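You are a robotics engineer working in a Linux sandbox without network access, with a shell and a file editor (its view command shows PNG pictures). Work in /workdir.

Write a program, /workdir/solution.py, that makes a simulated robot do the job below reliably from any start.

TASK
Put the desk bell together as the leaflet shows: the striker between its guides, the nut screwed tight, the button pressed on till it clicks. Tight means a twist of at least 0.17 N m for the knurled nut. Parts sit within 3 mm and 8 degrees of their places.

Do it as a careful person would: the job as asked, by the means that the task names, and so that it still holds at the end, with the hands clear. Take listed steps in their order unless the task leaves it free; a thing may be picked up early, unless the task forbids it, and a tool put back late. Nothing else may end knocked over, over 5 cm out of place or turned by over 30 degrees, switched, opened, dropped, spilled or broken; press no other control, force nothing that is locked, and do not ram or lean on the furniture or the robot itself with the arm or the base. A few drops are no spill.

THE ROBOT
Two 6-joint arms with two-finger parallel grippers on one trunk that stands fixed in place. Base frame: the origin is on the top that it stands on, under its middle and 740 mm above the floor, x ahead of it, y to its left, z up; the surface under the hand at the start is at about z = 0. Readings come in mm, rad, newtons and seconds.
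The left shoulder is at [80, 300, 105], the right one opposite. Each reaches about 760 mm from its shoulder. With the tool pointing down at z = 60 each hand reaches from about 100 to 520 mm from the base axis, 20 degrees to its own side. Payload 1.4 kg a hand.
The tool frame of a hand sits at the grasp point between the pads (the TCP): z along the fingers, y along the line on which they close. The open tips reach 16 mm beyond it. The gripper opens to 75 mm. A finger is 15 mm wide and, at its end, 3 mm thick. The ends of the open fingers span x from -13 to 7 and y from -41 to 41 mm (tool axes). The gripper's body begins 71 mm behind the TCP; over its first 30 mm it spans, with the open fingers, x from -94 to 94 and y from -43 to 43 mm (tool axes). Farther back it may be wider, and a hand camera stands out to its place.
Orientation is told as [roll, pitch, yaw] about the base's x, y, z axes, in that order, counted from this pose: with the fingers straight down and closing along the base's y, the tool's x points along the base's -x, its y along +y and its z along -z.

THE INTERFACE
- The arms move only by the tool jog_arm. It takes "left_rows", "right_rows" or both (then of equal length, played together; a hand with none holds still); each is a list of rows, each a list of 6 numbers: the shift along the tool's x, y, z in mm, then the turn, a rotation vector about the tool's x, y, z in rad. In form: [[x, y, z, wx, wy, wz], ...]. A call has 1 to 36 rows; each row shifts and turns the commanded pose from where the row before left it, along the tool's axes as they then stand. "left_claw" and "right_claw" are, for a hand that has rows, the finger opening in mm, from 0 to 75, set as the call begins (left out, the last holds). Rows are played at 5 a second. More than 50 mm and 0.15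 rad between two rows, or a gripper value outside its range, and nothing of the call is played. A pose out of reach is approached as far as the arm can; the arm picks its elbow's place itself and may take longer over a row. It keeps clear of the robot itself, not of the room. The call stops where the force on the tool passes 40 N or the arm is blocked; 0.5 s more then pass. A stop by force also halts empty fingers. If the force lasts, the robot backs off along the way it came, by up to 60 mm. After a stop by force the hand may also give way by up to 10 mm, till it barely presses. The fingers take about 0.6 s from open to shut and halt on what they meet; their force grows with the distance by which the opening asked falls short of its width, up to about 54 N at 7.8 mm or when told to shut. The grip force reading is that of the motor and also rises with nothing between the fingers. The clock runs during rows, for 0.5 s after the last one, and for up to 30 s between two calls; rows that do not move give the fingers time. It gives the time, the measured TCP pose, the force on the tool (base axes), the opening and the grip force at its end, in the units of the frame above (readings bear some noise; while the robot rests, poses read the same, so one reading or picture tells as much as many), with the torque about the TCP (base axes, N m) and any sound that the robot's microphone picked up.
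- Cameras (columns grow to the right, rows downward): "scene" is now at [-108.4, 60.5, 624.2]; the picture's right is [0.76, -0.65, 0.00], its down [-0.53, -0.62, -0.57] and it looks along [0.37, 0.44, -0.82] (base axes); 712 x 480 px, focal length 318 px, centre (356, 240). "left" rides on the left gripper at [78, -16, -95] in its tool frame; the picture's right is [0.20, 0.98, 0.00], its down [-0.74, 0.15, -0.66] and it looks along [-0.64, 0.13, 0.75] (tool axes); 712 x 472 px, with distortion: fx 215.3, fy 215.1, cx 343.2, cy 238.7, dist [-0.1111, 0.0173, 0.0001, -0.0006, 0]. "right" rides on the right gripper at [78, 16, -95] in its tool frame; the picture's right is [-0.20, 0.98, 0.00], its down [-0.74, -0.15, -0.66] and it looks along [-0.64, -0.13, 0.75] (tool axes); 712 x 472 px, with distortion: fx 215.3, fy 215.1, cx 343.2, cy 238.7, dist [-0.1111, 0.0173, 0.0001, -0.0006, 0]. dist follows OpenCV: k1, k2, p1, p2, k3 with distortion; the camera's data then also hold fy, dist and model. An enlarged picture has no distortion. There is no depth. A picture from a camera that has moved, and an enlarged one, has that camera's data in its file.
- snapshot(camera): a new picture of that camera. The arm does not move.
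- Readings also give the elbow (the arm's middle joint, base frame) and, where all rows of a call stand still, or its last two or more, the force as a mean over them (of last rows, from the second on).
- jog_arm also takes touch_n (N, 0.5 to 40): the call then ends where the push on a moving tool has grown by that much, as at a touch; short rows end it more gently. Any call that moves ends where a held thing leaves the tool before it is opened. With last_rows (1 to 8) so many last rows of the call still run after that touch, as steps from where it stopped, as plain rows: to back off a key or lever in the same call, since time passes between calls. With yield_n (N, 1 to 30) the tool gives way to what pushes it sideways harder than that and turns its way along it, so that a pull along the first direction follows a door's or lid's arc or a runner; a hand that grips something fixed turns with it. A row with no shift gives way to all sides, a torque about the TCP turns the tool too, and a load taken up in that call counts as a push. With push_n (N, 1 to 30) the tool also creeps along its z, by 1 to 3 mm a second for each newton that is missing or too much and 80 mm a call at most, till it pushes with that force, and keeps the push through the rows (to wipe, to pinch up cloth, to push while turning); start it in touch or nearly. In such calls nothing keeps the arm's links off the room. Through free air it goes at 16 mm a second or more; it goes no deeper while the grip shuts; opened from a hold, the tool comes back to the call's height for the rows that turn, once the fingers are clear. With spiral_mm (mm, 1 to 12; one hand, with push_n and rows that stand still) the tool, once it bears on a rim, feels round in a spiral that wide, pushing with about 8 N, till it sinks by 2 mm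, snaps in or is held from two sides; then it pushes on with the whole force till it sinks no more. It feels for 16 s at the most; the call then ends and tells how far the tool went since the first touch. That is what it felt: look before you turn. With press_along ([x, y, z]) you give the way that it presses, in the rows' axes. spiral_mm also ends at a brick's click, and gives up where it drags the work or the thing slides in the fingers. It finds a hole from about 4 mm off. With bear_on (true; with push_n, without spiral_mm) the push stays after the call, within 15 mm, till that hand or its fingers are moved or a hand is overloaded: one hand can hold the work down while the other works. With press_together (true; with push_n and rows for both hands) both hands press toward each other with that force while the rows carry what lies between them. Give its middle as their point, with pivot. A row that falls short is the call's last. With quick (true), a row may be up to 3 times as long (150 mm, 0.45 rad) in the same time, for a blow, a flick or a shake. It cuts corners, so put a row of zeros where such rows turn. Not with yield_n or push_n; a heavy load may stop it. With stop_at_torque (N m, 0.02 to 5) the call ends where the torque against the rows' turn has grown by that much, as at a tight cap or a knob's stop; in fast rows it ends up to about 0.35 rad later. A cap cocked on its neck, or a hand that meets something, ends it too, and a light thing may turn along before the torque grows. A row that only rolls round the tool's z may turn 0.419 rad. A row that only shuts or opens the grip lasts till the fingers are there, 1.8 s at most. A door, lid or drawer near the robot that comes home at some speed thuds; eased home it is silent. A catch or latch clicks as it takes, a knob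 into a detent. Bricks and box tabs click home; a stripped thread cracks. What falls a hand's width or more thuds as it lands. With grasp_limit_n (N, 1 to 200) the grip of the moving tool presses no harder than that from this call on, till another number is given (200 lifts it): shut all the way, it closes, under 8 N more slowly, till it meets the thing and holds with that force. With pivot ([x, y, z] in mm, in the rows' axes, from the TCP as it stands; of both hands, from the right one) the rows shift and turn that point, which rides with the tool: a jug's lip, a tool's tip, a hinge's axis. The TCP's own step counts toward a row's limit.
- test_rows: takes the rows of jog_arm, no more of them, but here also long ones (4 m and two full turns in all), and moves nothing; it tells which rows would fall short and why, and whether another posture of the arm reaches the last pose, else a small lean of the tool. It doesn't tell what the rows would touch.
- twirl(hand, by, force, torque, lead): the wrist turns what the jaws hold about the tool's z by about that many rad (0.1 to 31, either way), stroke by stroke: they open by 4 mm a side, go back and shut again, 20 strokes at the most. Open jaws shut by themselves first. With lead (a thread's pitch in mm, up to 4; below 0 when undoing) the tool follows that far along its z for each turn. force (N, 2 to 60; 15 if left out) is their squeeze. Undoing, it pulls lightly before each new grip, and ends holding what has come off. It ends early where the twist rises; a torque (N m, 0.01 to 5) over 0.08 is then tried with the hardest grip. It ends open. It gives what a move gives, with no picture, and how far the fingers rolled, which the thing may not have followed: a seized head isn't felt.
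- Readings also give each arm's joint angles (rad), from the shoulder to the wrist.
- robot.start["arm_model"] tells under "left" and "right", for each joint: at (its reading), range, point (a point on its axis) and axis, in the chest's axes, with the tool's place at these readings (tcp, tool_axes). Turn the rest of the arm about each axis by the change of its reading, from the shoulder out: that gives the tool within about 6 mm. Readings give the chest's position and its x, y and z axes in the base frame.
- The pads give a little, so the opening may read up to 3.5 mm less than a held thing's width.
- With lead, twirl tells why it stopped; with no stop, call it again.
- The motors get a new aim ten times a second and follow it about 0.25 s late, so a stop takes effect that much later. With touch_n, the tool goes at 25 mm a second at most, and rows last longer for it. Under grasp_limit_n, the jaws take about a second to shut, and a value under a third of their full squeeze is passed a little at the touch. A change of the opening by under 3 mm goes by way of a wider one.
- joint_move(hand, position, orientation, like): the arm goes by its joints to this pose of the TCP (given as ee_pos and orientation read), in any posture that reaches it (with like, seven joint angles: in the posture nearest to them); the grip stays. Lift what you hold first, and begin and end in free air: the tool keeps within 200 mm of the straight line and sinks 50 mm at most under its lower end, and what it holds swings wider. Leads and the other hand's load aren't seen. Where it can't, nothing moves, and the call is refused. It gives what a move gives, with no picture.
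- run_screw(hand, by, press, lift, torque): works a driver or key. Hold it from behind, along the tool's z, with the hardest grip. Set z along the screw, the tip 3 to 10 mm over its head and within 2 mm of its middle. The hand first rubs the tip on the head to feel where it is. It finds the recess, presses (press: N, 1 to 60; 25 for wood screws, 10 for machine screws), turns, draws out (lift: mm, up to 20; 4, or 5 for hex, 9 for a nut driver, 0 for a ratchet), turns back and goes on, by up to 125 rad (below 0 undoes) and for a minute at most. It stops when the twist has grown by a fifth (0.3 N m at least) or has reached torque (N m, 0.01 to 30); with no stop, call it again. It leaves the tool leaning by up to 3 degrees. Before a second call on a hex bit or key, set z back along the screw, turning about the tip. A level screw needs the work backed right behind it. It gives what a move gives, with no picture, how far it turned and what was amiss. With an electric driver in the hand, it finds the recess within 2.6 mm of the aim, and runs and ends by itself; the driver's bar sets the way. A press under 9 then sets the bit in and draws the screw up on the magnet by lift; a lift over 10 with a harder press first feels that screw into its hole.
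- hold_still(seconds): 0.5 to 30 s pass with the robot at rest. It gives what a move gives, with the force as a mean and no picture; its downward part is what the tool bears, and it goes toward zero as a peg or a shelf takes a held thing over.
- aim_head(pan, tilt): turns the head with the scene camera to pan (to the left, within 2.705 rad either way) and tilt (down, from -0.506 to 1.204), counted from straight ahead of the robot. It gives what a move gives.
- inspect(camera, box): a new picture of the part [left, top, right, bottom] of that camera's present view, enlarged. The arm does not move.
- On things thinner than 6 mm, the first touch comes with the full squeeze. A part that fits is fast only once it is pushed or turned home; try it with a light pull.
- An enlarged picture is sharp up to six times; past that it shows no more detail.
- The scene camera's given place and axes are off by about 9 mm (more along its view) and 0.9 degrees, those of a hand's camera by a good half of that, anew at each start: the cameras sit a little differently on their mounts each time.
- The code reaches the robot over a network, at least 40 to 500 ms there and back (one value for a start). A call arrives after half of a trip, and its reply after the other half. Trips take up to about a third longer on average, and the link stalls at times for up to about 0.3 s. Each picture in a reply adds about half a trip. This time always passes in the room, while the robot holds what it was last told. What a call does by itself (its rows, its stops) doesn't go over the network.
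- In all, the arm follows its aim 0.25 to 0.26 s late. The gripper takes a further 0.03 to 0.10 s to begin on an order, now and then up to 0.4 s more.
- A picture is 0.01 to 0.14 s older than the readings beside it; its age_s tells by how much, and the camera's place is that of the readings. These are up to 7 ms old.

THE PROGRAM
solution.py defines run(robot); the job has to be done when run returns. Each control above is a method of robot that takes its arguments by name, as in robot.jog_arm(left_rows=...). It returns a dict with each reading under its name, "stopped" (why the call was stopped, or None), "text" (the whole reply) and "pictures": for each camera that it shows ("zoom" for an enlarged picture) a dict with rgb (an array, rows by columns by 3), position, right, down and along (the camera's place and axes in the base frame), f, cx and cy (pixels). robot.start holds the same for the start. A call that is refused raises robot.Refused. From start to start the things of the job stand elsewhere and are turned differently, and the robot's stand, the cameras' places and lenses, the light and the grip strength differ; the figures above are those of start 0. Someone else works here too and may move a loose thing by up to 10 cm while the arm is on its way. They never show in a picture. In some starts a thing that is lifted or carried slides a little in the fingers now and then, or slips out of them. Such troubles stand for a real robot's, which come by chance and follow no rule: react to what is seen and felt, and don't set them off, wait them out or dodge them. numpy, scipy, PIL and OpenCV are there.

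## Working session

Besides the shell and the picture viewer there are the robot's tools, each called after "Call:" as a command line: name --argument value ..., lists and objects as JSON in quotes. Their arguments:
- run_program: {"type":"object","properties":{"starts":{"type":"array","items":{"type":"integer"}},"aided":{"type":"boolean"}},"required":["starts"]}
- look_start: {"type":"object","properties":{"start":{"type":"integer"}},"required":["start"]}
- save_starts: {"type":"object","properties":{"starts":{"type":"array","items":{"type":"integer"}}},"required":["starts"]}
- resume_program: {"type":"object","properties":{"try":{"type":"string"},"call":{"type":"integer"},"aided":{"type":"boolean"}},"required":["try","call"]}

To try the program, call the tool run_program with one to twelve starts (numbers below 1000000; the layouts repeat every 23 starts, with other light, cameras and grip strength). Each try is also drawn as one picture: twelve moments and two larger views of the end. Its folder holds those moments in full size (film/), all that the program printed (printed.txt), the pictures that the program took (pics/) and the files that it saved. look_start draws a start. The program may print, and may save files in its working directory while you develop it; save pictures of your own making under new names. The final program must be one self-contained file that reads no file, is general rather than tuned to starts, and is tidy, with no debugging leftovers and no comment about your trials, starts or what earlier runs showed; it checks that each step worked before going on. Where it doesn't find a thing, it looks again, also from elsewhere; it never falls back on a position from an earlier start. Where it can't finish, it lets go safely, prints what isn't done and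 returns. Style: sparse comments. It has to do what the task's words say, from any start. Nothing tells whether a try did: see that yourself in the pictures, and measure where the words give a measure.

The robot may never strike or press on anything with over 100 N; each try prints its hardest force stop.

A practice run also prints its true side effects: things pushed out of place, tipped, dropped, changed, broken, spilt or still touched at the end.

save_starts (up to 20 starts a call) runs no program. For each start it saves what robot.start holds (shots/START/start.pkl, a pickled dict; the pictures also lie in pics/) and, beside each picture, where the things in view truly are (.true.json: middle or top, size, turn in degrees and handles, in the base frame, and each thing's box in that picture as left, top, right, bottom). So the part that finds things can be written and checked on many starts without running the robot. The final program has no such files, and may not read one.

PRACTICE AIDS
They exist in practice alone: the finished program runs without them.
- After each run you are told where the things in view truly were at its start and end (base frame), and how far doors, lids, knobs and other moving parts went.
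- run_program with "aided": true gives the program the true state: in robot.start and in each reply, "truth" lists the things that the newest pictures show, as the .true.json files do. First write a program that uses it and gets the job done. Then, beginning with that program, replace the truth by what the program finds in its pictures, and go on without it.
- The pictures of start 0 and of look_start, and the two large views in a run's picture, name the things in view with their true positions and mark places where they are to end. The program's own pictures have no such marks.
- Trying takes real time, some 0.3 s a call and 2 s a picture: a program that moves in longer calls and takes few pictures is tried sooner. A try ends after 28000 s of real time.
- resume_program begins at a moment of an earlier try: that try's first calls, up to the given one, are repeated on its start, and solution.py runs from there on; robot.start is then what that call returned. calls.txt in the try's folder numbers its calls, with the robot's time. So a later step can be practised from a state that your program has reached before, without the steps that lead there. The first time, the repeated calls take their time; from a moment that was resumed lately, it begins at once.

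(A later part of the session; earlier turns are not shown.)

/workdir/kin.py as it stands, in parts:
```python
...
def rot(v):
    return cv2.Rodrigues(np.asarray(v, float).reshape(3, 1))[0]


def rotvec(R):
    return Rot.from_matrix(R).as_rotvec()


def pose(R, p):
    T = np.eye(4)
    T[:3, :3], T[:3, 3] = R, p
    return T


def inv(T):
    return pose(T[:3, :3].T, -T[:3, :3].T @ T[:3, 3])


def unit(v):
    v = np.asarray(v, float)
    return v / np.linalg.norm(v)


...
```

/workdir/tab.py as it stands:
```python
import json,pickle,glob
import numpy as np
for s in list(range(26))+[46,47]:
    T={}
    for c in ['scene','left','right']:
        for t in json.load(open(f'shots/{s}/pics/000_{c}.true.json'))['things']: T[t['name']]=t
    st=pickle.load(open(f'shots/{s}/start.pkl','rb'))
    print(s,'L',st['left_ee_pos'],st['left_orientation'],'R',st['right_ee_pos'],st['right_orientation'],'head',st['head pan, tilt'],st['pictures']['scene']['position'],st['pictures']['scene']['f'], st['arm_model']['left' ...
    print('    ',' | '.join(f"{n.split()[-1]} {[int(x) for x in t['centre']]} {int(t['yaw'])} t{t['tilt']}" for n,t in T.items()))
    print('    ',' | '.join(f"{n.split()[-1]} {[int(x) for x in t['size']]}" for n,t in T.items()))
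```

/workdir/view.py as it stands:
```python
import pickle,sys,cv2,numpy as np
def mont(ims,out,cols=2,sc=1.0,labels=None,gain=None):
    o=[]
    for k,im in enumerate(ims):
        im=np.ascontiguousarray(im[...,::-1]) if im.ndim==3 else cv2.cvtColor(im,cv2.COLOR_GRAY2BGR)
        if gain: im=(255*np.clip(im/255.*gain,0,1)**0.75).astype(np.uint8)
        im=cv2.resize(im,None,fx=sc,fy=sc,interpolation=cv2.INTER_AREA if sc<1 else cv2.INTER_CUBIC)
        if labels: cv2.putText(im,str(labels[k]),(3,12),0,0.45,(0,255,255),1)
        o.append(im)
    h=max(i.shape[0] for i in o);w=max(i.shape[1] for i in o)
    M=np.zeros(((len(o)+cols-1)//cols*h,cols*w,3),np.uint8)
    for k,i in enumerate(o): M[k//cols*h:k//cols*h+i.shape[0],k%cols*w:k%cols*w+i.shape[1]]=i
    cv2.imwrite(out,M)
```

View /workdir/tmp/m0.png

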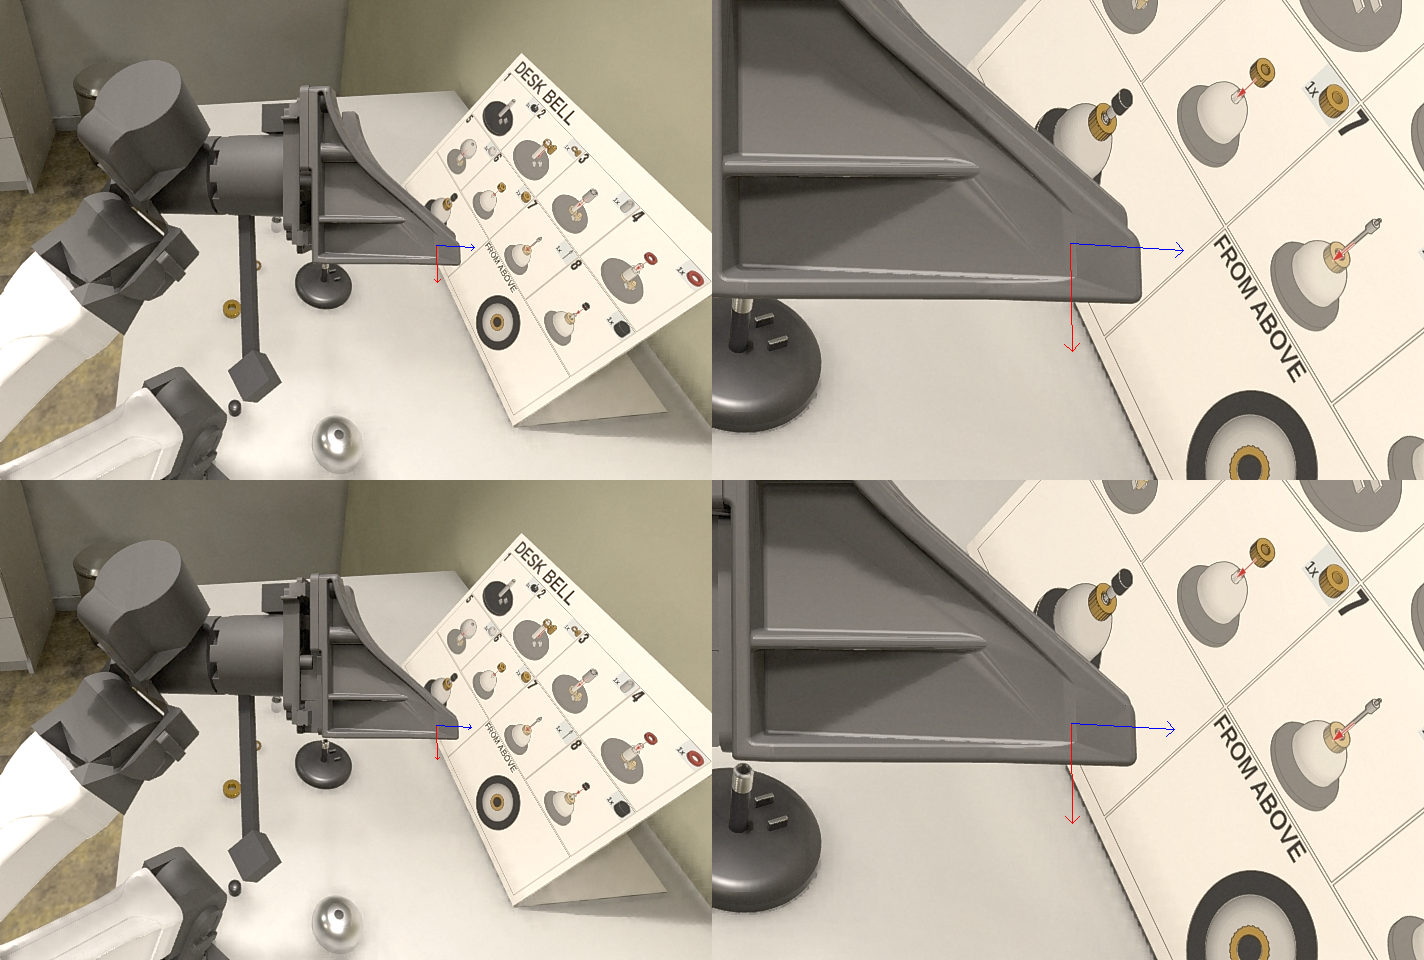

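```bash
cd /workdir
cat > vis.py <<'E'

class Lathe:
    """A solid of revolution: (radius, height, sharp) corners, running out, up and in."""

    def __init__(self, corners, at=(0, 0, 0), step=0.6):
        p = np.array(corners, float)
        self.r, self.z, self.sharp = p.T
        self.at = np.array(at, float)
        d = np.roll(p[:, :2], -1, 0) - p[:, :2]
        self.length = np.maximum(np.hypot(*d.T), 1e-6)
        self.d = d / self.length[:, None]
        self.n = np.c_[self.d[:, 1], -self.d[:, 0]]
        count = (2 * np.pi * self.r / step).astype(int)
        self.ring = np.repeat(np.arange(len(p)), count)
        self.angle = np.concatenate([(np.arange(k) + 0.37 * i % 1) * 2 * np.pi / max(k, 1) for i, k in enumerate(count)])
        count = np.round(self.length / step).astype(int) * (self.r + np.roll(self.r, -1) > 0) * (np.abs(self.n[:, 0]) > 0.05)
        self.wall = np.repeat(np.arange(len(p)), count)
        self.share = np.concatenate([(np.arange(k) + 0.5) / max(k, 1) for k in count])
        self.z0 = self.z.min() - 0.3
        grid = np.zeros((int((self.z.max() - self.z0) * 10) + 5, int(self.r.max() * 10) + 5), np.uint8)
        cv2.fillPoly(grid, [np.int32(np.c_[self.r, self.z - self.z0] * 160)], 1, shift=4)
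        self.grid = cv2.erode(grid, np.ones((3, 3), np.uint8)).astype(bool)

    def edges(self, eye):
        eye = eye - self.at
        rho, phi, h = np.hypot(eye[0], eye[1]), np.arctan2(eye[1], eye[0]), eye[2]
        i, t = self.ring, self.angle
        a, b = (n[:, 0] * (rho * np.cos(t) - self.r[i]) + n[:, 1] * (h - self.z[i]) > 0 for n in (self.n[i - 1], self.n[i]))
        keep = (a != b) | (a & (self.sharp[i] > 0))
        i, t = i[keep], t[keep]
        j = self.wall
        c = (self.n[j, 0] * self.r[j] - self.n[j, 1] * (h - self.z[j])) / (self.n[j, 0] * rho)
        keep = np.abs(c) < 1
        j, s, u = np.tile(j[keep], 2), np.tile(self.share[keep], 2), np.r_[np.arccos(c[keep]), -np.arccos(c[keep])]
        k, s, w = np.r_[i, j], np.r_[np.zeros(len(i)), s], np.r_[t, u] + phi
        self.ids = k, s, w
        along = np.r_[np.c_[-np.sin(t + phi), np.cos(t + phi), 0 * t],
                      np.c_[self.d[j, 0] * np.cos(u + phi), self.d[j, 0] * np.sin(u + phi), self.d[j, 1]]]
        return self.points(k, s, w), along

    def points(self, k, s, w):
        r, z = self.r[k] + s * self.length[k] * self.d[k, 0], self.z[k] + s * self.length[k] * self.d[k, 1]
        return np.c_[r * np.cos(w), r * np.sin(w), z] + self.at

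    def holds(self, X):
        X = X - self.at
        i = np.clip((X[..., 2] - self.z0) * 10 + 0.5, 0, self.grid.shape[0] - 1).astype(np.int32)
        j = np.minimum(np.hypot(X[..., 0], X[..., 1]) * 10 + 0.5, self.grid.shape[1] - 1).astype(np.int32)
        return self.grid[i, j]


class Block:
    """A box between two corners, of which the upper face's edges are looked for."""

    def __init__(self, lo, hi, sides=(0, 1), step=0.6):
        self.lo, self.hi = np.array(lo, float), np.array(hi, float)
        P, D = [], []
        for a in sides:
            for b in (lo[1 - a], hi[1 - a]):
                for s in np.arange(lo[a] + step / 2, hi[a], step):
                    P.append([b, s, hi[2]] if a else [s, b, hi[2]])
                    D.append(np.eye(3)[a])
        self.P, self.D = np.array(P), np.array(D)

    def edges(self, eye):
        return self.P, self.D

    def holds(self, X):
        return ((X > self.lo + 0.1) & (X < self.hi - 0.1)).all(-1)


MARCH = np.r_[np.arange(0.4, 8, 0.6), np.arange(8, 75, 1.5)].astype(np.float32)


def outline(solids, eye, hiding=()):
    """Edge points and their directions as seen from eye; hiding lists (solids, pose in this frame) in the way."""
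    P, D = (np.concatenate(x) for x in zip(*(s.edges(eye) for s in solids)))
    ray = eye - P
    ray /= np.linalg.norm(ray, axis=1, keepdims=True)
    X = (P[:, None] + ray[:, None] * MARCH[:, None]).astype(np.float32)
    hidden = np.zeros(len(P), bool)
    for group, T in [(solids, np.eye(4))] + list(hiding):
        Y = (X - T[:3, 3].astype(np.float32)) @ T[:3, :3].astype(np.float32)
        for s in group:
            hidden |= s.holds(Y).any(1)
    return P[~hidden], D[~hidden], ~hidden


class View:
    """An enlarged picture; poses given to its methods are in its camera's frame."""

    def __init__(self, pic):
        self.rgb, self.f, self.c = pic['rgb'], pic['f'], np.array([pic['cx'], pic['cy']]) - 0.5
        self.size = np.array(self.rgb.shape[1::-1])
        x = np.sqrt(self.rgb.astype(np.float32) + 6)
        x *= 10 / np.percentile(x[::8, ::8], 75)
        self.img = cv2.GaussianBlur(x @ np.float32([[.3, 1.1, .5], [.5, -1.1, .5], [.2, 0, -1]]), (0, 0), 0.8)
        self.free = np.ones(self.rgb.shape[:2], np.uint8)

    def pixel(self, X):
        return self.c + self.f * X[..., :2] / np.maximum(X[..., 2:], 1.0)

    def ray(self, u):
        return unit(np.r_[(u - self.c) / self.f, 1])

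    def draw(self, solids, T, hiding=(), margin=2):
        back = inv(T)
        P, D, seen = outline(solids, back[:3, 3], [(s, back @ H) for s, H in hiding])
        X = P @ T[:3, :3].T + T[:3, 3]
        u = self.pixel(X)
        d = self.pixel(X + 0.1 * D @ T[:3, :3].T) - u
        n = np.c_[d[:, 1], -d[:, 0]] / (np.linalg.norm(d, axis=1, keepdims=True) + 1e-9)
        ok = ((u > margin) & (u < self.size - 1 - margin)).all(1)
        if margin >= 0:
            ok[ok] = self.free[u[ok, 1].astype(int), u[ok, 0].astype(int)] > 0
        self.kept = np.flatnonzero(seen)[ok]
        return P[ok], u[ok], n[ok]

    def probe(self, u, n, reach):
        """Offset along n and strength of the likeliest edge within reach pixels."""
        s = np.arange(-reach - 2, reach + 3, dtype=np.float32)
        line = 0
        for side in (-2, -1, 0, 1, 2):
            g = np.float32((u + side * np.c_[-n[:, 1], n[:, 0]])[:, None] + n[:, None] * s[:, None])
            line = line + cv2.remap(self.img, g[..., 0], g[..., 1], cv2.INTER_LINEAR, borderMode=cv2.BORDER_REPLICATE) / 5
        g = np.linalg.norm(line[:, 2:] - line[:, :-2], axis=2) / 2
        peak = (g[:, 1:-1] >= g[:, :-2]) & (g[:, 1:-1] > g[:, 2:])
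        g1 = g[:, 1:-1]
        k = np.argmax(peak * g1 / (g1 + 0.15) * np.exp(-0.5 * (s[2:-2] / (0.8 * reach)) ** 2), 1)
        i = np.arange(len(u))
        a, b, c = g[i, k], g[i, k + 1], g[i, k + 2]
        off = s[2:-2][k] + np.clip(0.5 * (a - c) / np.minimum(a - 2 * b + c, -1e-6), -0.5, 0.5)
        return off, b * peak[i, k]

    def refine(self, solids, T, lean=0.02, spin=1e-3, shift=30.0, hiding=(), reaches=(8, 5, 3, 2, 2), prior=None):
        """The pose that lays the outline on the picture's edges, and the share of the outline that meets one."""
        prior = T if prior is None else prior
        T = T.copy()
        W = 1 / np.r_[np.ones(3) * shift, lean, lean, spin] ** 2
        for reach in reaches:
            P, u, n = self.draw(solids, T, hiding)
            if len(P) < 15:
                return T, 0.0
            off, g = self.probe(u, n, reach)
            goal = (u * n).sum(1) + off
            w0 = g ** 2 / (g ** 2 + 0.07 ** 2)
            for _ in range(4):
                X = P @ T[:3, :3].T + T[:3, 3]
                e = goal - (self.pixel(X) * n).sum(1)
                a = np.c_[n, -(n * X[:, :2]).sum(1) / X[:, 2]] * (self.f / X[:, 2:]) @ T[:3, :3]
                J = np.c_[a, np.cross(P, a)]
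                w = 0.3 * w0 / (1 + (e / (0.3 * reach)) ** 2) ** 2
                D = inv(T) @ prior
                d = np.linalg.solve(J.T @ (J * w[:, None]) + np.diag(W), J.T @ (w * e) + W * np.r_[D[:3, 3], rotvec(D[:3, :3])])
                T = T @ pose(rot(d[3:]), d[:3])
        self.info = J.T @ (J * w[:, None])
        return T, float(np.mean(w0 * np.exp(-0.5 * (e / 0.8) ** 2)))

    def maps(self, k):
        """Edge evidence in twelve directions at 1/k size."""
        if getattr(self, 'k', None) != k:
            img = cv2.GaussianBlur(cv2.resize(self.img, None, fx=1 / k, fy=1 / k, interpolation=cv2.INTER_AREA), (0, 0), 0.5)
            gx, gy = cv2.Sobel(img, -1, 1, 0, scale=1 / 8), cv2.Sobel(img, -1, 0, 1, scale=1 / 8)
            xx, xy, yy = (gx * gx).sum(2), (gx * gy).sum(2), (gy * gy).sum(2)
            free = cv2.resize(self.free, img.shape[1::-1], interpolation=cv2.INTER_NEAREST)
            self.k, self.evidence = k, []
            for a in np.arange(12) * np.pi / 12:
                c, s = np.float32(np.cos(a)), np.float32(np.sin(a))
                g = np.sqrt(np.maximum(c * c * xx + 2 * c * s * xy + s * s * yy, 0))
                g = np.maximum(g - 1.5 * np.sqrt(np.maximum(xx + yy - g * g, 0)), 0)
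                g = g / (g + 0.12)
                g = cv2.GaussianBlur(g, (0, 0), 0.7) - 0.7 * cv2.GaussianBlur(g, (0, 0), 4)
                self.evidence.append(np.where(free, g, np.float32(0.03)))
        return self.evidence

    def seek(self, solids, guesses, span, k=3, hiding=(), best=3):
        """Slides each guessed pose up to span pixels over the picture; gives the best few poses."""
        maps, R = self.maps(k), max(2, int(span / k))
        pad = 2 * R + 2
        maps = [cv2.copyMakeBorder(m, pad, pad, pad, pad, cv2.BORDER_CONSTANT, value=0.02) for m in maps]
        found = []
        for T in guesses:
            P, u, n = self.draw(solids, T, hiding, margin=-R * k)
            if len(P) < 15:
                continue
            pick = np.linspace(0, len(P) - 1, min(len(P), 220)).astype(int)
            way = np.round(np.arctan2(n[pick, 1], n[pick, 0]) * 12 / np.pi).astype(int) % 12
            S = np.zeros((2 * R + 1, 2 * R + 1), np.float32)
            for (x, y), m in zip(np.round((u[pick] + 0.5) / k - 0.5).astype(int) + pad, way):
                S += maps[m][y - R:y + R + 1, x - R:x + R + 1]
            mid = P.mean(0) @ T[:3, :3].T + T[:3, 3]
            for _ in range(2):
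                y, x = np.unravel_index(S.argmax(), S.shape)
                moved = T.copy()
                moved[:2, 3] += np.array([x - R, y - R]) * k * mid[2] / self.f
                found.append((S[y, x] / len(pick), moved))
                cv2.circle(S, (int(x), int(y)), 4, -1e3, -1)
        return sorted(found, key=lambda c: -c[0])[:best]
E
cat > dev.py <<'E'
exec(open('/workdir/kin.py').read()); exec(open('/workdir/vis.py').read())
from view import mont
import pickle
np.set_printoptions(precision=2,suppress=True,linewidth=170)
def campose(p):
    return pose(Rot.from_matrix(np.c_[p['right'],p['down'],p['along']]).as_matrix(),p['position'])
def overlay(v,items,gain=1.3,crop=None,up=1):
    im=(255*np.clip(v.rgb/255.*gain,0,1)**0.75).astype(np.uint8)
    im=cv2.resize(im,None,fx=up,fy=up,interpolation=cv2.INTER_CUBIC)
    U=[]
    for it in items:
        P,u,n=v.draw(it[0],it[1],it[2] if len(it)>2 else ())
        U.append(u)
        for x in (u+0.5)*up-0.5: im[int(round(x[1])),int(round(x[0]))]=(0,255,0)
    if crop is not None and len(np.concatenate(U)):
        U=np.concatenate(U); c=(U.min(0)+U.max(0))/2*up; h=int((U.max(0)-U.min(0)).max()*up*0.58)+4
        im=cv2.resize(cv2.getRectSubPix(im,(2*h,2*h),(float(int(c[0]))+.5,float(int(c[1]))+.5)),(crop,crop),interpolation=cv2.INTER_AREA if 2*h>crop else cv2.INTER_NEAREST)
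    return im
def scaled(T,s,mid):
    m=T[:3,:3]@mid+T[:3,3]; T=T.copy(); T[:3,3]+=m*(s-1); return T
E
cat > geo.py <<'E'
from dev import *
def foot(p):
    R,h0,h1,rp,zt,ch,rc,rb,zc,e=p
    dome=[(R*np.cos(a)**e,h0+(h1-h0)*np.sin(a)**1,0) for a in np.linspace(0,1.35,10)]
    return [Lathe([(0,0,0),(R,0,0)]+dome+[(0,h1,0)],step=1.2),Lathe([(0,h1,0),(rp,h1,0),(rp,zt-ch,0),(rp-ch,zt,1),(rc,zt,1),(rb,zt-zc,1),(rb,20,0),(0,20,0)],step=0.5)]
if __name__=='__main__':
    log,sh=pickle.load(open('runs/009_start0/log.pkl','rb'))
    S=foot([42,5,13,4.5,55,0.8,3.3,2.3,1.2,1.0])
    ims=[]
    import time
    for s in [sh[6],sh[10]]+[s for s in sh if s[0]=='cal'][:4]:
        t=time.time()
        v=View(s[3]); T0=inv(campose(s[3]))@pose(np.eye(3),[376,316,0])
        c=v.seek(S,[scaled(T0,k,[0,0,10]) for k in np.arange(0.85,1.16,0.03)],120)
        T,q=v.refine(S,c[0][1],lean=0.1,reaches=(12,12,8,5,3,2))
        W=campose(s[3])@T
        print(c[0][0],q,W[:3,3],W[:3,2]*57.3,time.time()-t)
        ims.append(overlay(v,[(S,T)],crop=560,up=2))
    mont(ims,'tmp/m0.png',3)
E
python3 geo.py
```

```text
0.3282475 0.47156389613798966 [359.49 313.67   1.6 ] [ 1.34  1.08 57.27] 0.09475898742675781
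0.33145896 0.5455318322923884 [378.74 314.22  -1.69] [-1.99  1.24 57.25] 0.08079051971435547
0.3466441 0.6336624113338072 [370.78 317.75   1.81] [ 1.14  1.04 57.28] 0.08277487754821777
0.40167072 0.6148366140133362 [377.18 313.54   3.33] [ 0.43  0.56 57.3 ] 0.08534693717956543
0.43939438 0.7473759038714662 [368.5  314.5   -1.17] [ 0.11  1.44 57.28] 0.08681106567382812
0.33170635 0.6284310939352782 [372.84 311.56  -1.22] [ 0.04  0.   57.3 ] 0.08774232864379883
```

View /workdir/tmp/m0.png

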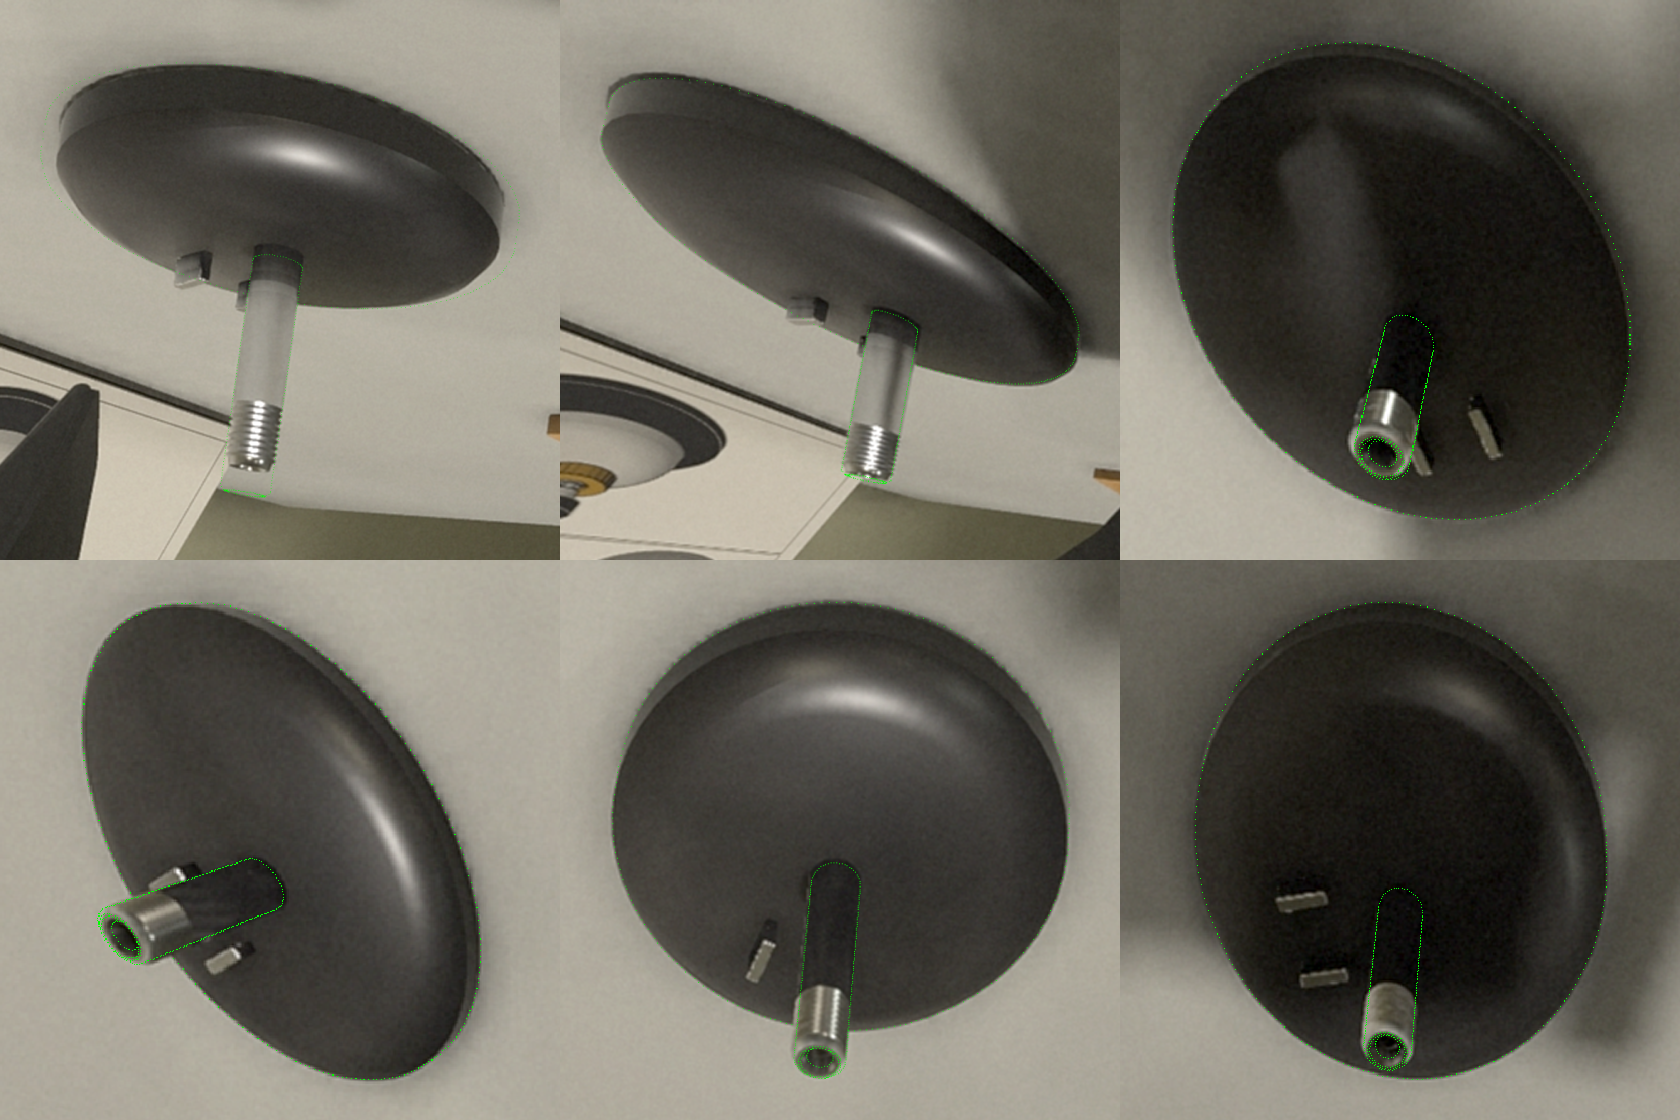

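```bash
cd /workdir; cat >> dev.py <<'E'
def fitgeo(make,p,free,views,Ts,lean=0.1,reaches=(6,4,3,2,2),hid=None,spin=1e-3,sig=1.0):
    p=np.array(p,float); p0=p.copy(); Ts=list(Ts); T00=list(Ts)
    for reach in reaches:
        S=make(p); Sd=[make(p+0.01*np.eye(len(p))[i]) for i in free]
        H=np.eye(len(free))/sig**2; b=(p0-p)[free]/sig**2; qs=[]
        for vi,v in enumerate(views):
            h=hid[vi] if hid else ()
            Ts[vi],q=v.refine(S,Ts[vi],lean=lean,spin=spin,reaches=(reach,reach),prior=T00[vi],hiding=h); T=Ts[vi]; qs.append(q)
            P,u,n=v.draw(S,T,h); kept=v.kept
            off,g=v.probe(u,n,reach); w=0.3*g**2/(g**2+0.07**2)/(1+(off/(0.3*reach))**2)**2
            X=P@T[:3,:3].T+T[:3,3]
            a=np.c_[n,-(n*X[:,:2]).sum(1)/X[:,2]]*(v.f/X[:,2:])@T[:3,:3]
            Jp=np.c_[a,np.cross(P,a)]
            Js=np.array([((np.concatenate([d.points(*s.ids) if isinstance(s,Lathe) else d.P for s,d in zip(S,D)])[kept]-P)*a).sum(1)/0.01 for D in Sd]).T
            A=Jp.T@(Jp*w[:,None])+np.diag(1/np.r_[30,30,30,lean,lean,spin]**2); B=Jp.T@(Js*w[:,None])
            H+=Js.T@(Js*w[:,None])-B.T@np.linalg.solve(A,B); b+=Js.T@(w*off)
        p[free]+=np.linalg.solve(H,b)
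        print(reach,p,round(np.mean(qs),3))
    print('sd',np.sqrt(np.diag(np.linalg.inv(H))))
    return p,Ts
def load(run): return pickle.load(open(f'/workdir/runs/{run}/log.pkl','rb'))[1]
E
cat > geo.py <<'E'
from dev import *
def foot(p):
    R,h0,r1,h1,r2,h2,rp,zt,r3,ch,rc,rb,zc,zth=p
    return [Lathe([(0,0,0),(R,0,0),(R,h0,1),(r1,h1,0),(r2,h2,0),(0,h2,0)],step=1.2),Lathe([(0,h2,0),(rp,h2,0),(rp,zth,1),(rp,zt-ch,0),(r3,zt,1),(rc,zt,1),(rb,zt-zc,1),(rb,20,0),(0,20,0)],step=0.5)]
if __name__=='__main__':
    sh=load('009_start0'); s7=load('007_start0')
    p=[42,6,36,10,26,12,5,55,4,1.5,3.3,2.3,1.2,43]
    S=foot(p); V=[];Ts=[]
    for s in [sh[6],sh[10],s7[1],s7[4],s7[35],s7[34]]+[s for s in sh+load('009_start23') if s[0]=='cal'][::3]:
        v=View(s[3]); T0=inv(campose(s[3]))@pose(np.eye(3),[376,316,0])
        c=v.seek(S,[scaled(T0,k,[0,0,10]) for k in np.arange(0.85,1.16,0.03)],120)
        T,q=v.refine(S,c[0][1],lean=0.1,reaches=(12,12,8,5,3,2))
        V.append(v);Ts.append(T)
    p,Ts=fitgeo(foot,p,[1,3,5,6,7,8,9,10,11,12,13],V,Ts,reaches=(6,6,4,4,3,3,2,2))
    S=foot(p)
    ims=[overlay(v,[(S,T)],crop=560,up=2) for v,T in zip(V[:2],Ts)]+[overlay(v,[(S[1:],T)],crop=560,up=2) for v,T in zip(V[2:6],Ts[2:])]
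    mont(ims,'tmp/m0.png',3)
E
python3 geo.py
```

```text
6 [42.    6.26 36.   10.64 26.   12.57  4.89 55.05  3.81  1.8   3.34  2.45  1.28 42.75] 0.657
6 [42.    6.36 36.   11.05 26.   12.67  4.85 55.1   3.75  1.88  3.39  2.58  1.28 42.72] 0.721
4 [42.    6.31 36.   11.09 26.   12.62  4.85 55.03  3.71  1.95  3.43  2.62  1.32 42.6 ] 0.74
4 [42.    6.31 36.   11.19 26.   12.63  4.84 55.06  3.68  2.03  3.48  2.66  1.38 42.57] 0.743
3 [42.    6.27 36.   11.2  26.   12.59  4.85 55.02  3.65  2.1   3.51  2.68  1.43 42.51] 0.75
3 [42.    6.26 36.   11.27 26.   12.58  4.85 55.03  3.63  2.15  3.53  2.69  1.47 42.49] 0.752
2 [42.    6.23 36.   11.27 26.   12.54  4.85 55.    3.62  2.18  3.55  2.7   1.49 42.45] 0.754
2 [42.    6.21 36.   11.29 26.   12.52  4.85 54.99  3.62  2.21  3.56  2.71  1.5  42.43] 0.755
sd [0.05 0.16 0.08 0.01 0.08 0.03 0.09 0.03 0.03 0.08 0.09]
```

View /workdir/tmp/m0.png

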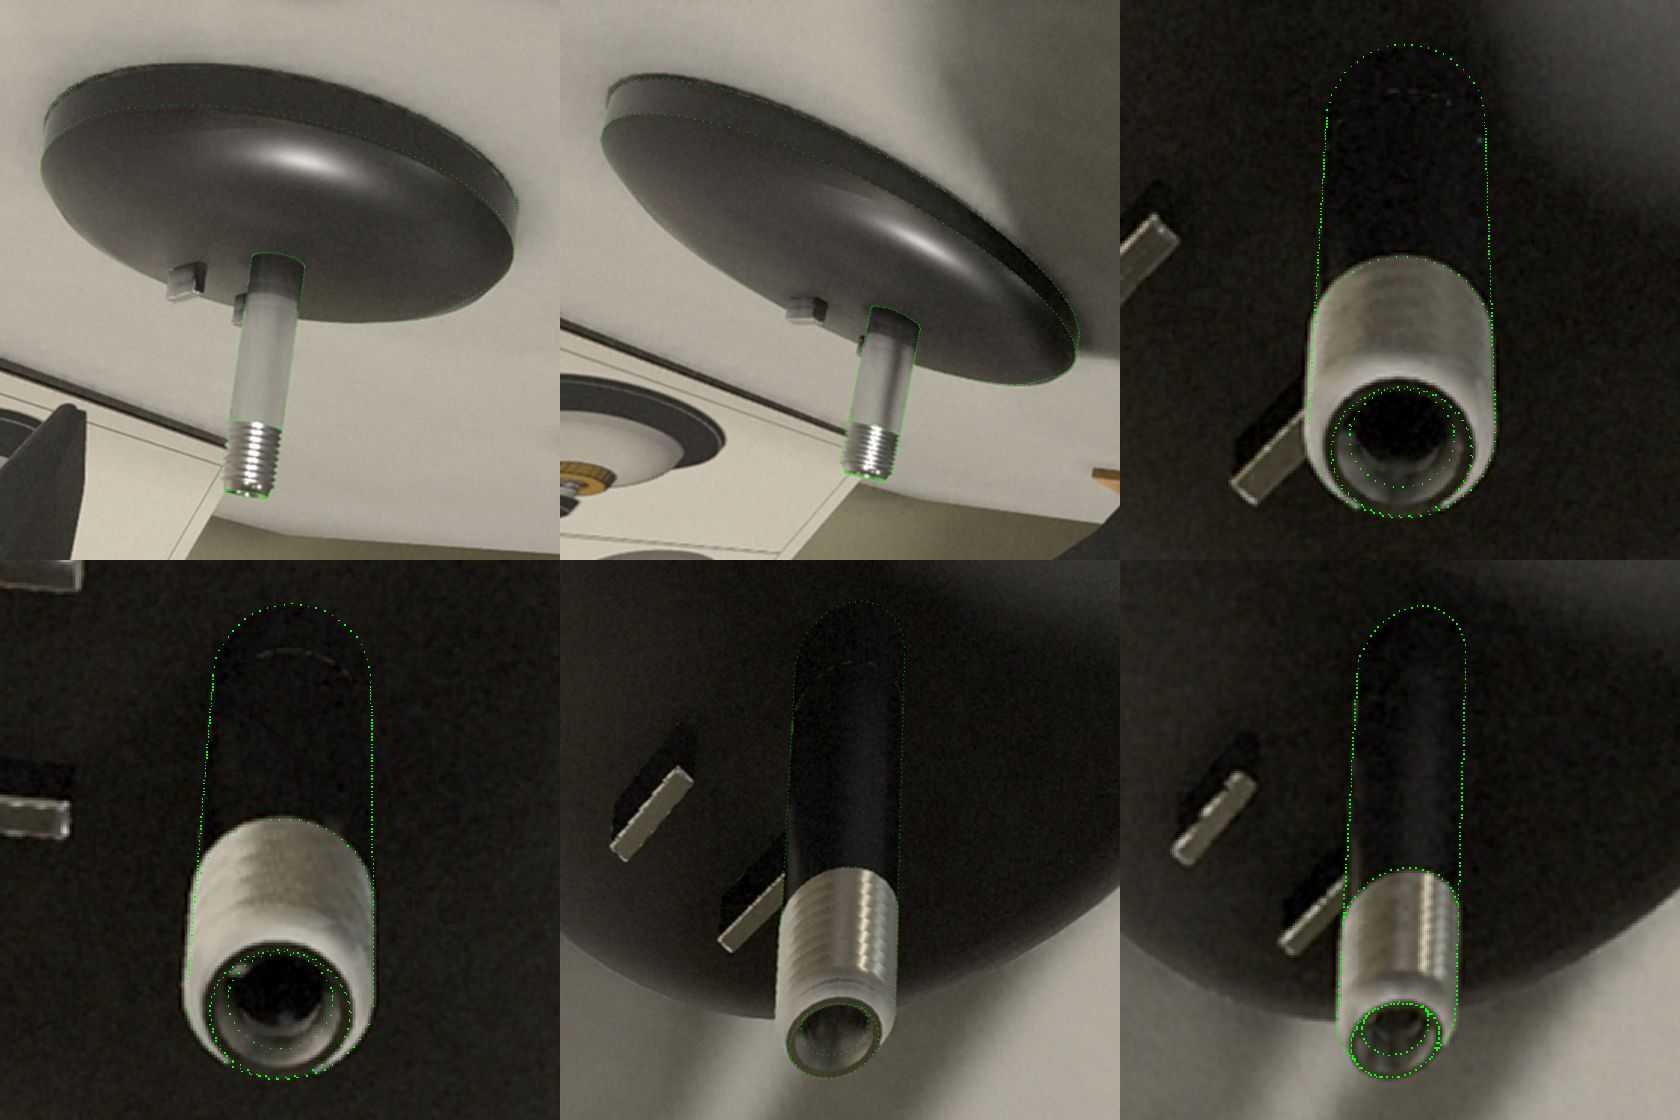

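```bash
cd /workdir; cat > geo.py <<'E'
from dev import *
import sys
def foot(p):
    R,h0,r1,h1,r2,h2,rp,zt,r3,ch,rc,rb,zc,zth,gx0,gx1,gy0,gy1,gz=p
    return [Lathe([(0,0,0),(R,0,0),(R,h0,1),(r1,h1,0),(r2,h2,0),(0,h2,0)],step=1.2),Lathe([(0,h2,0),(rp,h2,0),(rp,zth,1),(rp,zt-ch,0),(r3,zt,1),(rc,zt,1),(rb,zt-zc,1),(rb,20,0),(0,20,0)],step=0.5)]
def tube(p):
    R,H,rc,rb,zc=p
    return [Lathe([(rc,0,0),(R,0,0),(R,H,1),(rc,H,1),(rb,H-zc,1),(rb,zc,0)],step=0.5)]
def washer(p):
    R,H,rb=p
    return [Lathe([(rb,0,0),(R,0,0),(R,H,1),(rb,H,1)],step=0.5)]
def striker(p):
    R,H,rc,rb,zc,d,rh,hh,rt,zt=p
    return [Lathe([(rc,0,0),(R,0,0),(R,H,1),(rc,H,1),(rb,H-zc,1),(rb,zc,0)],step=0.5),Lathe([(0,0,0),(rh,0,0),(rh,hh-zt,0),(rt,hh,1),(0,hh,0)],at=(d,0,0),step=0.5)]
def gong(p):
    R,h0,H,rh=p[:4]
    A=np.linspace(0,np.arccos(rh/R),16)
    return [Lathe([(R-1.5,0,0),(R,0,0)]+[(R*np.cos(a),h0+(H-h0)*np.sin(a)+p[4]*np.sin(2*a),i==15) for i,a in enumerate(A)]+[(rh,h0+(H-h0)*np.sin(A[-1])-1.5,0)],step=0.9)]
def button(p):
    R,h0,r1,H=p
    return [Lathe([(0,0,0),(R,0,0),(R,h0,1),(r1,H,0),(0,H,0)],step=0.5)]
def plunger(p):
    rs,z1,rc,z2,rp,z3,rt,H=p
    return [Lathe([(0,19,0),(rs,19,0),(rs,z1,0),(rc,z1,0),(rc,z2,1),(rp,z2,0),(rp,z3,0),(rt,H,1),(0,H,0)],step=0.4)]
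def do(make,p,free,shots,X,yaw=None,lean=0.03,span=130,reaches=(5,4,3,3,2,2),show=3):
    S=make(p); V=[];Ts=[]
    for s in shots:
        v=View(s[3]); T0=inv(campose(s[3]))@pose(rot([0.02*-1,0.01,0])@rot([0,0,np.radians(yaw or 0)]),X)
        c=v.seek(S,[scaled(T0,k,[0,0,5]) for k in np.arange(0.82,1.2,0.03)],span)
        T,q=max((v.refine(S,x[1],lean=lean,spin=0.1 if yaw else 1e-3,reaches=(8,5,3,2)) for x in c),key=lambda a:a[1])
        V.append(v);Ts.append(T)
    p,Ts=fitgeo(make,p,free,V,Ts,reaches=reaches,lean=lean,spin=0.1 if yaw else 1e-3)
    S=make(p)
    for s,T in list(zip(shots,Ts))[:show]: W=campose(s[3])@T; print('   ',W[:3,3],W[:3,2]*57.3)
    return [overlay(v,[(S,T)],crop=420,up=2) for v,T in list(zip(V,Ts))[:show]]
if __name__=='__main__':
    a=load('009_start0'); b=load('007_start0'); c=load('009_start23')
    ims=[]
    print('foot');do(foot,[42,6.2,36,11,26,12.5,5,55,4.05,1.0,3.3,2.3,1.0,42.3,0,0,0,0,0],[1,3,5,6,7,8,9,10,11,12,13],[b[1],b[4],b[35],a[6],a[10]]+[s for s in a+c if s[0]=='cal'][::3],[376,316,0],lean=0.1,reaches=(2,2,2,2))
    print('spacer');ims+=do(tube,[8.25,22,6.4,5.5,0.9],[0,2,3,4],[b[10],a[14],a[12],c[14],c[12],a[8]],[422,439,0],show=2)
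    print('nut');ims+=do(tube,[12.2,10,5.9,5.1,0.8],[1,2,3,4],[b[24],a[9],b[26],a[13],c[9],c[13]],[257,392,0],show=2)
    print('washer');ims+=do(washer,[11,4,5.4],[1,2],[b[12],a[15],b[14],a[16],c[16],c[15]],[515,464,14],show=2)
    print('striker');ims+=do(striker,[8.5,4,6.2,5.3,0.9,18.5,6,15,4,2],[1,2,3,4,5,6,7,8,9],[b[8],a[11],b[6],a[7],c[7],c[11]],[341,417,0],yaw=178,show=2)
    print('gong');ims+=do(gong,[29,3,28.4,5.5,0],[1,2,3,4],[b[28],a[18],b[30],c[18]],[199,180,0],show=2)
    print('button');ims+=do(button,[8,10,5,12],[1],[b[32]],[155,297,0],show=1)
    print('plunger');ims+=do(plunger,[2,39,4.5,49,2,54,1.2,55],[0,1,3,4,5,6],[b[17],b[21],a[17],c[17]],[581,539,8],show=1)
    mont(ims,'tmp/m0.png',4)
E
python3 geo.py | awk '/^[0-9] \[/{l=$0;next} /^sd/{print l} {print}'
```

```text
foot
2 [42.    6.16 36.   11.19 26.   12.51  4.89 54.88  3.87  1.46  3.35  2.44  1.18 42.39  0.    0.    0.    0.    0.  ] 0.723
sd [0.05 0.16 0.07 0.01 0.08 0.03 0.1  0.03 0.04 0.09 0.08]
    [369.   313.83   2.92] [ 0.61 -0.02 57.3 ]
    [373.41 310.91   3.13] [ 1.12 -0.07 57.29]
    [371.1  313.1   -3.92] [ 0.36  0.93 57.29]
spacer
2 [ 8.32 22.    6.07  5.19  0.81] 0.744
sd [0.04 0.04 0.04 0.04]
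    [423.45 433.46   4.64] [ 1.26 -0.13 57.29]
    [420.05 434.1   -1.73] [ 0.37  1.11 57.29]
nut
2 [12.2   9.34  5.85  5.01  0.77] 0.85
sd [0.04 0.02 0.02 0.03]
    [252.65 387.35   5.48] [ 1.15 -0.13 57.29]
    [250.29 385.66  -2.8 ] [ 0.74  1.39 57.28]
washer
2 [11.    4.06  5.45] 0.734
sd [0.03 0.05]
    [512.5  459.18  13.05] [ 0.26  0.52 57.3 ]
    [516.76 463.04   9.72] [ 0.02  0.99 57.29]
striker
2 [ 8.5   3.85  5.93  4.98  0.77 17.4   5.48 14.49  3.79  2.18] 0.716
sd [0.04 0.04 0.04 0.04 0.09 0.04 0.08 0.03 0.1 ]
    [341.99 409.13   7.12] [ 1.42 -1.81 57.25]
    [337.31 411.72  -2.69] [ 0.09 -0.06 57.3 ]
gong
2 [29.    3.63 28.39  5.36 -0.44] 0.539
sd [0.58 0.35 0.09 0.32]
    [191.03 184.72   7.61] [-1.29  1.5  57.27]
    [214.97 172.3  -25.35] [ 1.35  1.78 57.26]
button
2 [ 8.   9.9  5.  12. ] 0.836
sd [0.46]
    [152.05 292.87   1.45] [ 0.52 -0.23 57.3 ]
plunger
2 [ 1.93 39.12  4.5  49.05  1.96 53.96  1.14 55.  ] 0.699
sd [0.02 0.13 0.05 0.04 0.17 0.06]
    [576.79 536.23   6.12] [ 1.05 -0.41 57.29]
```

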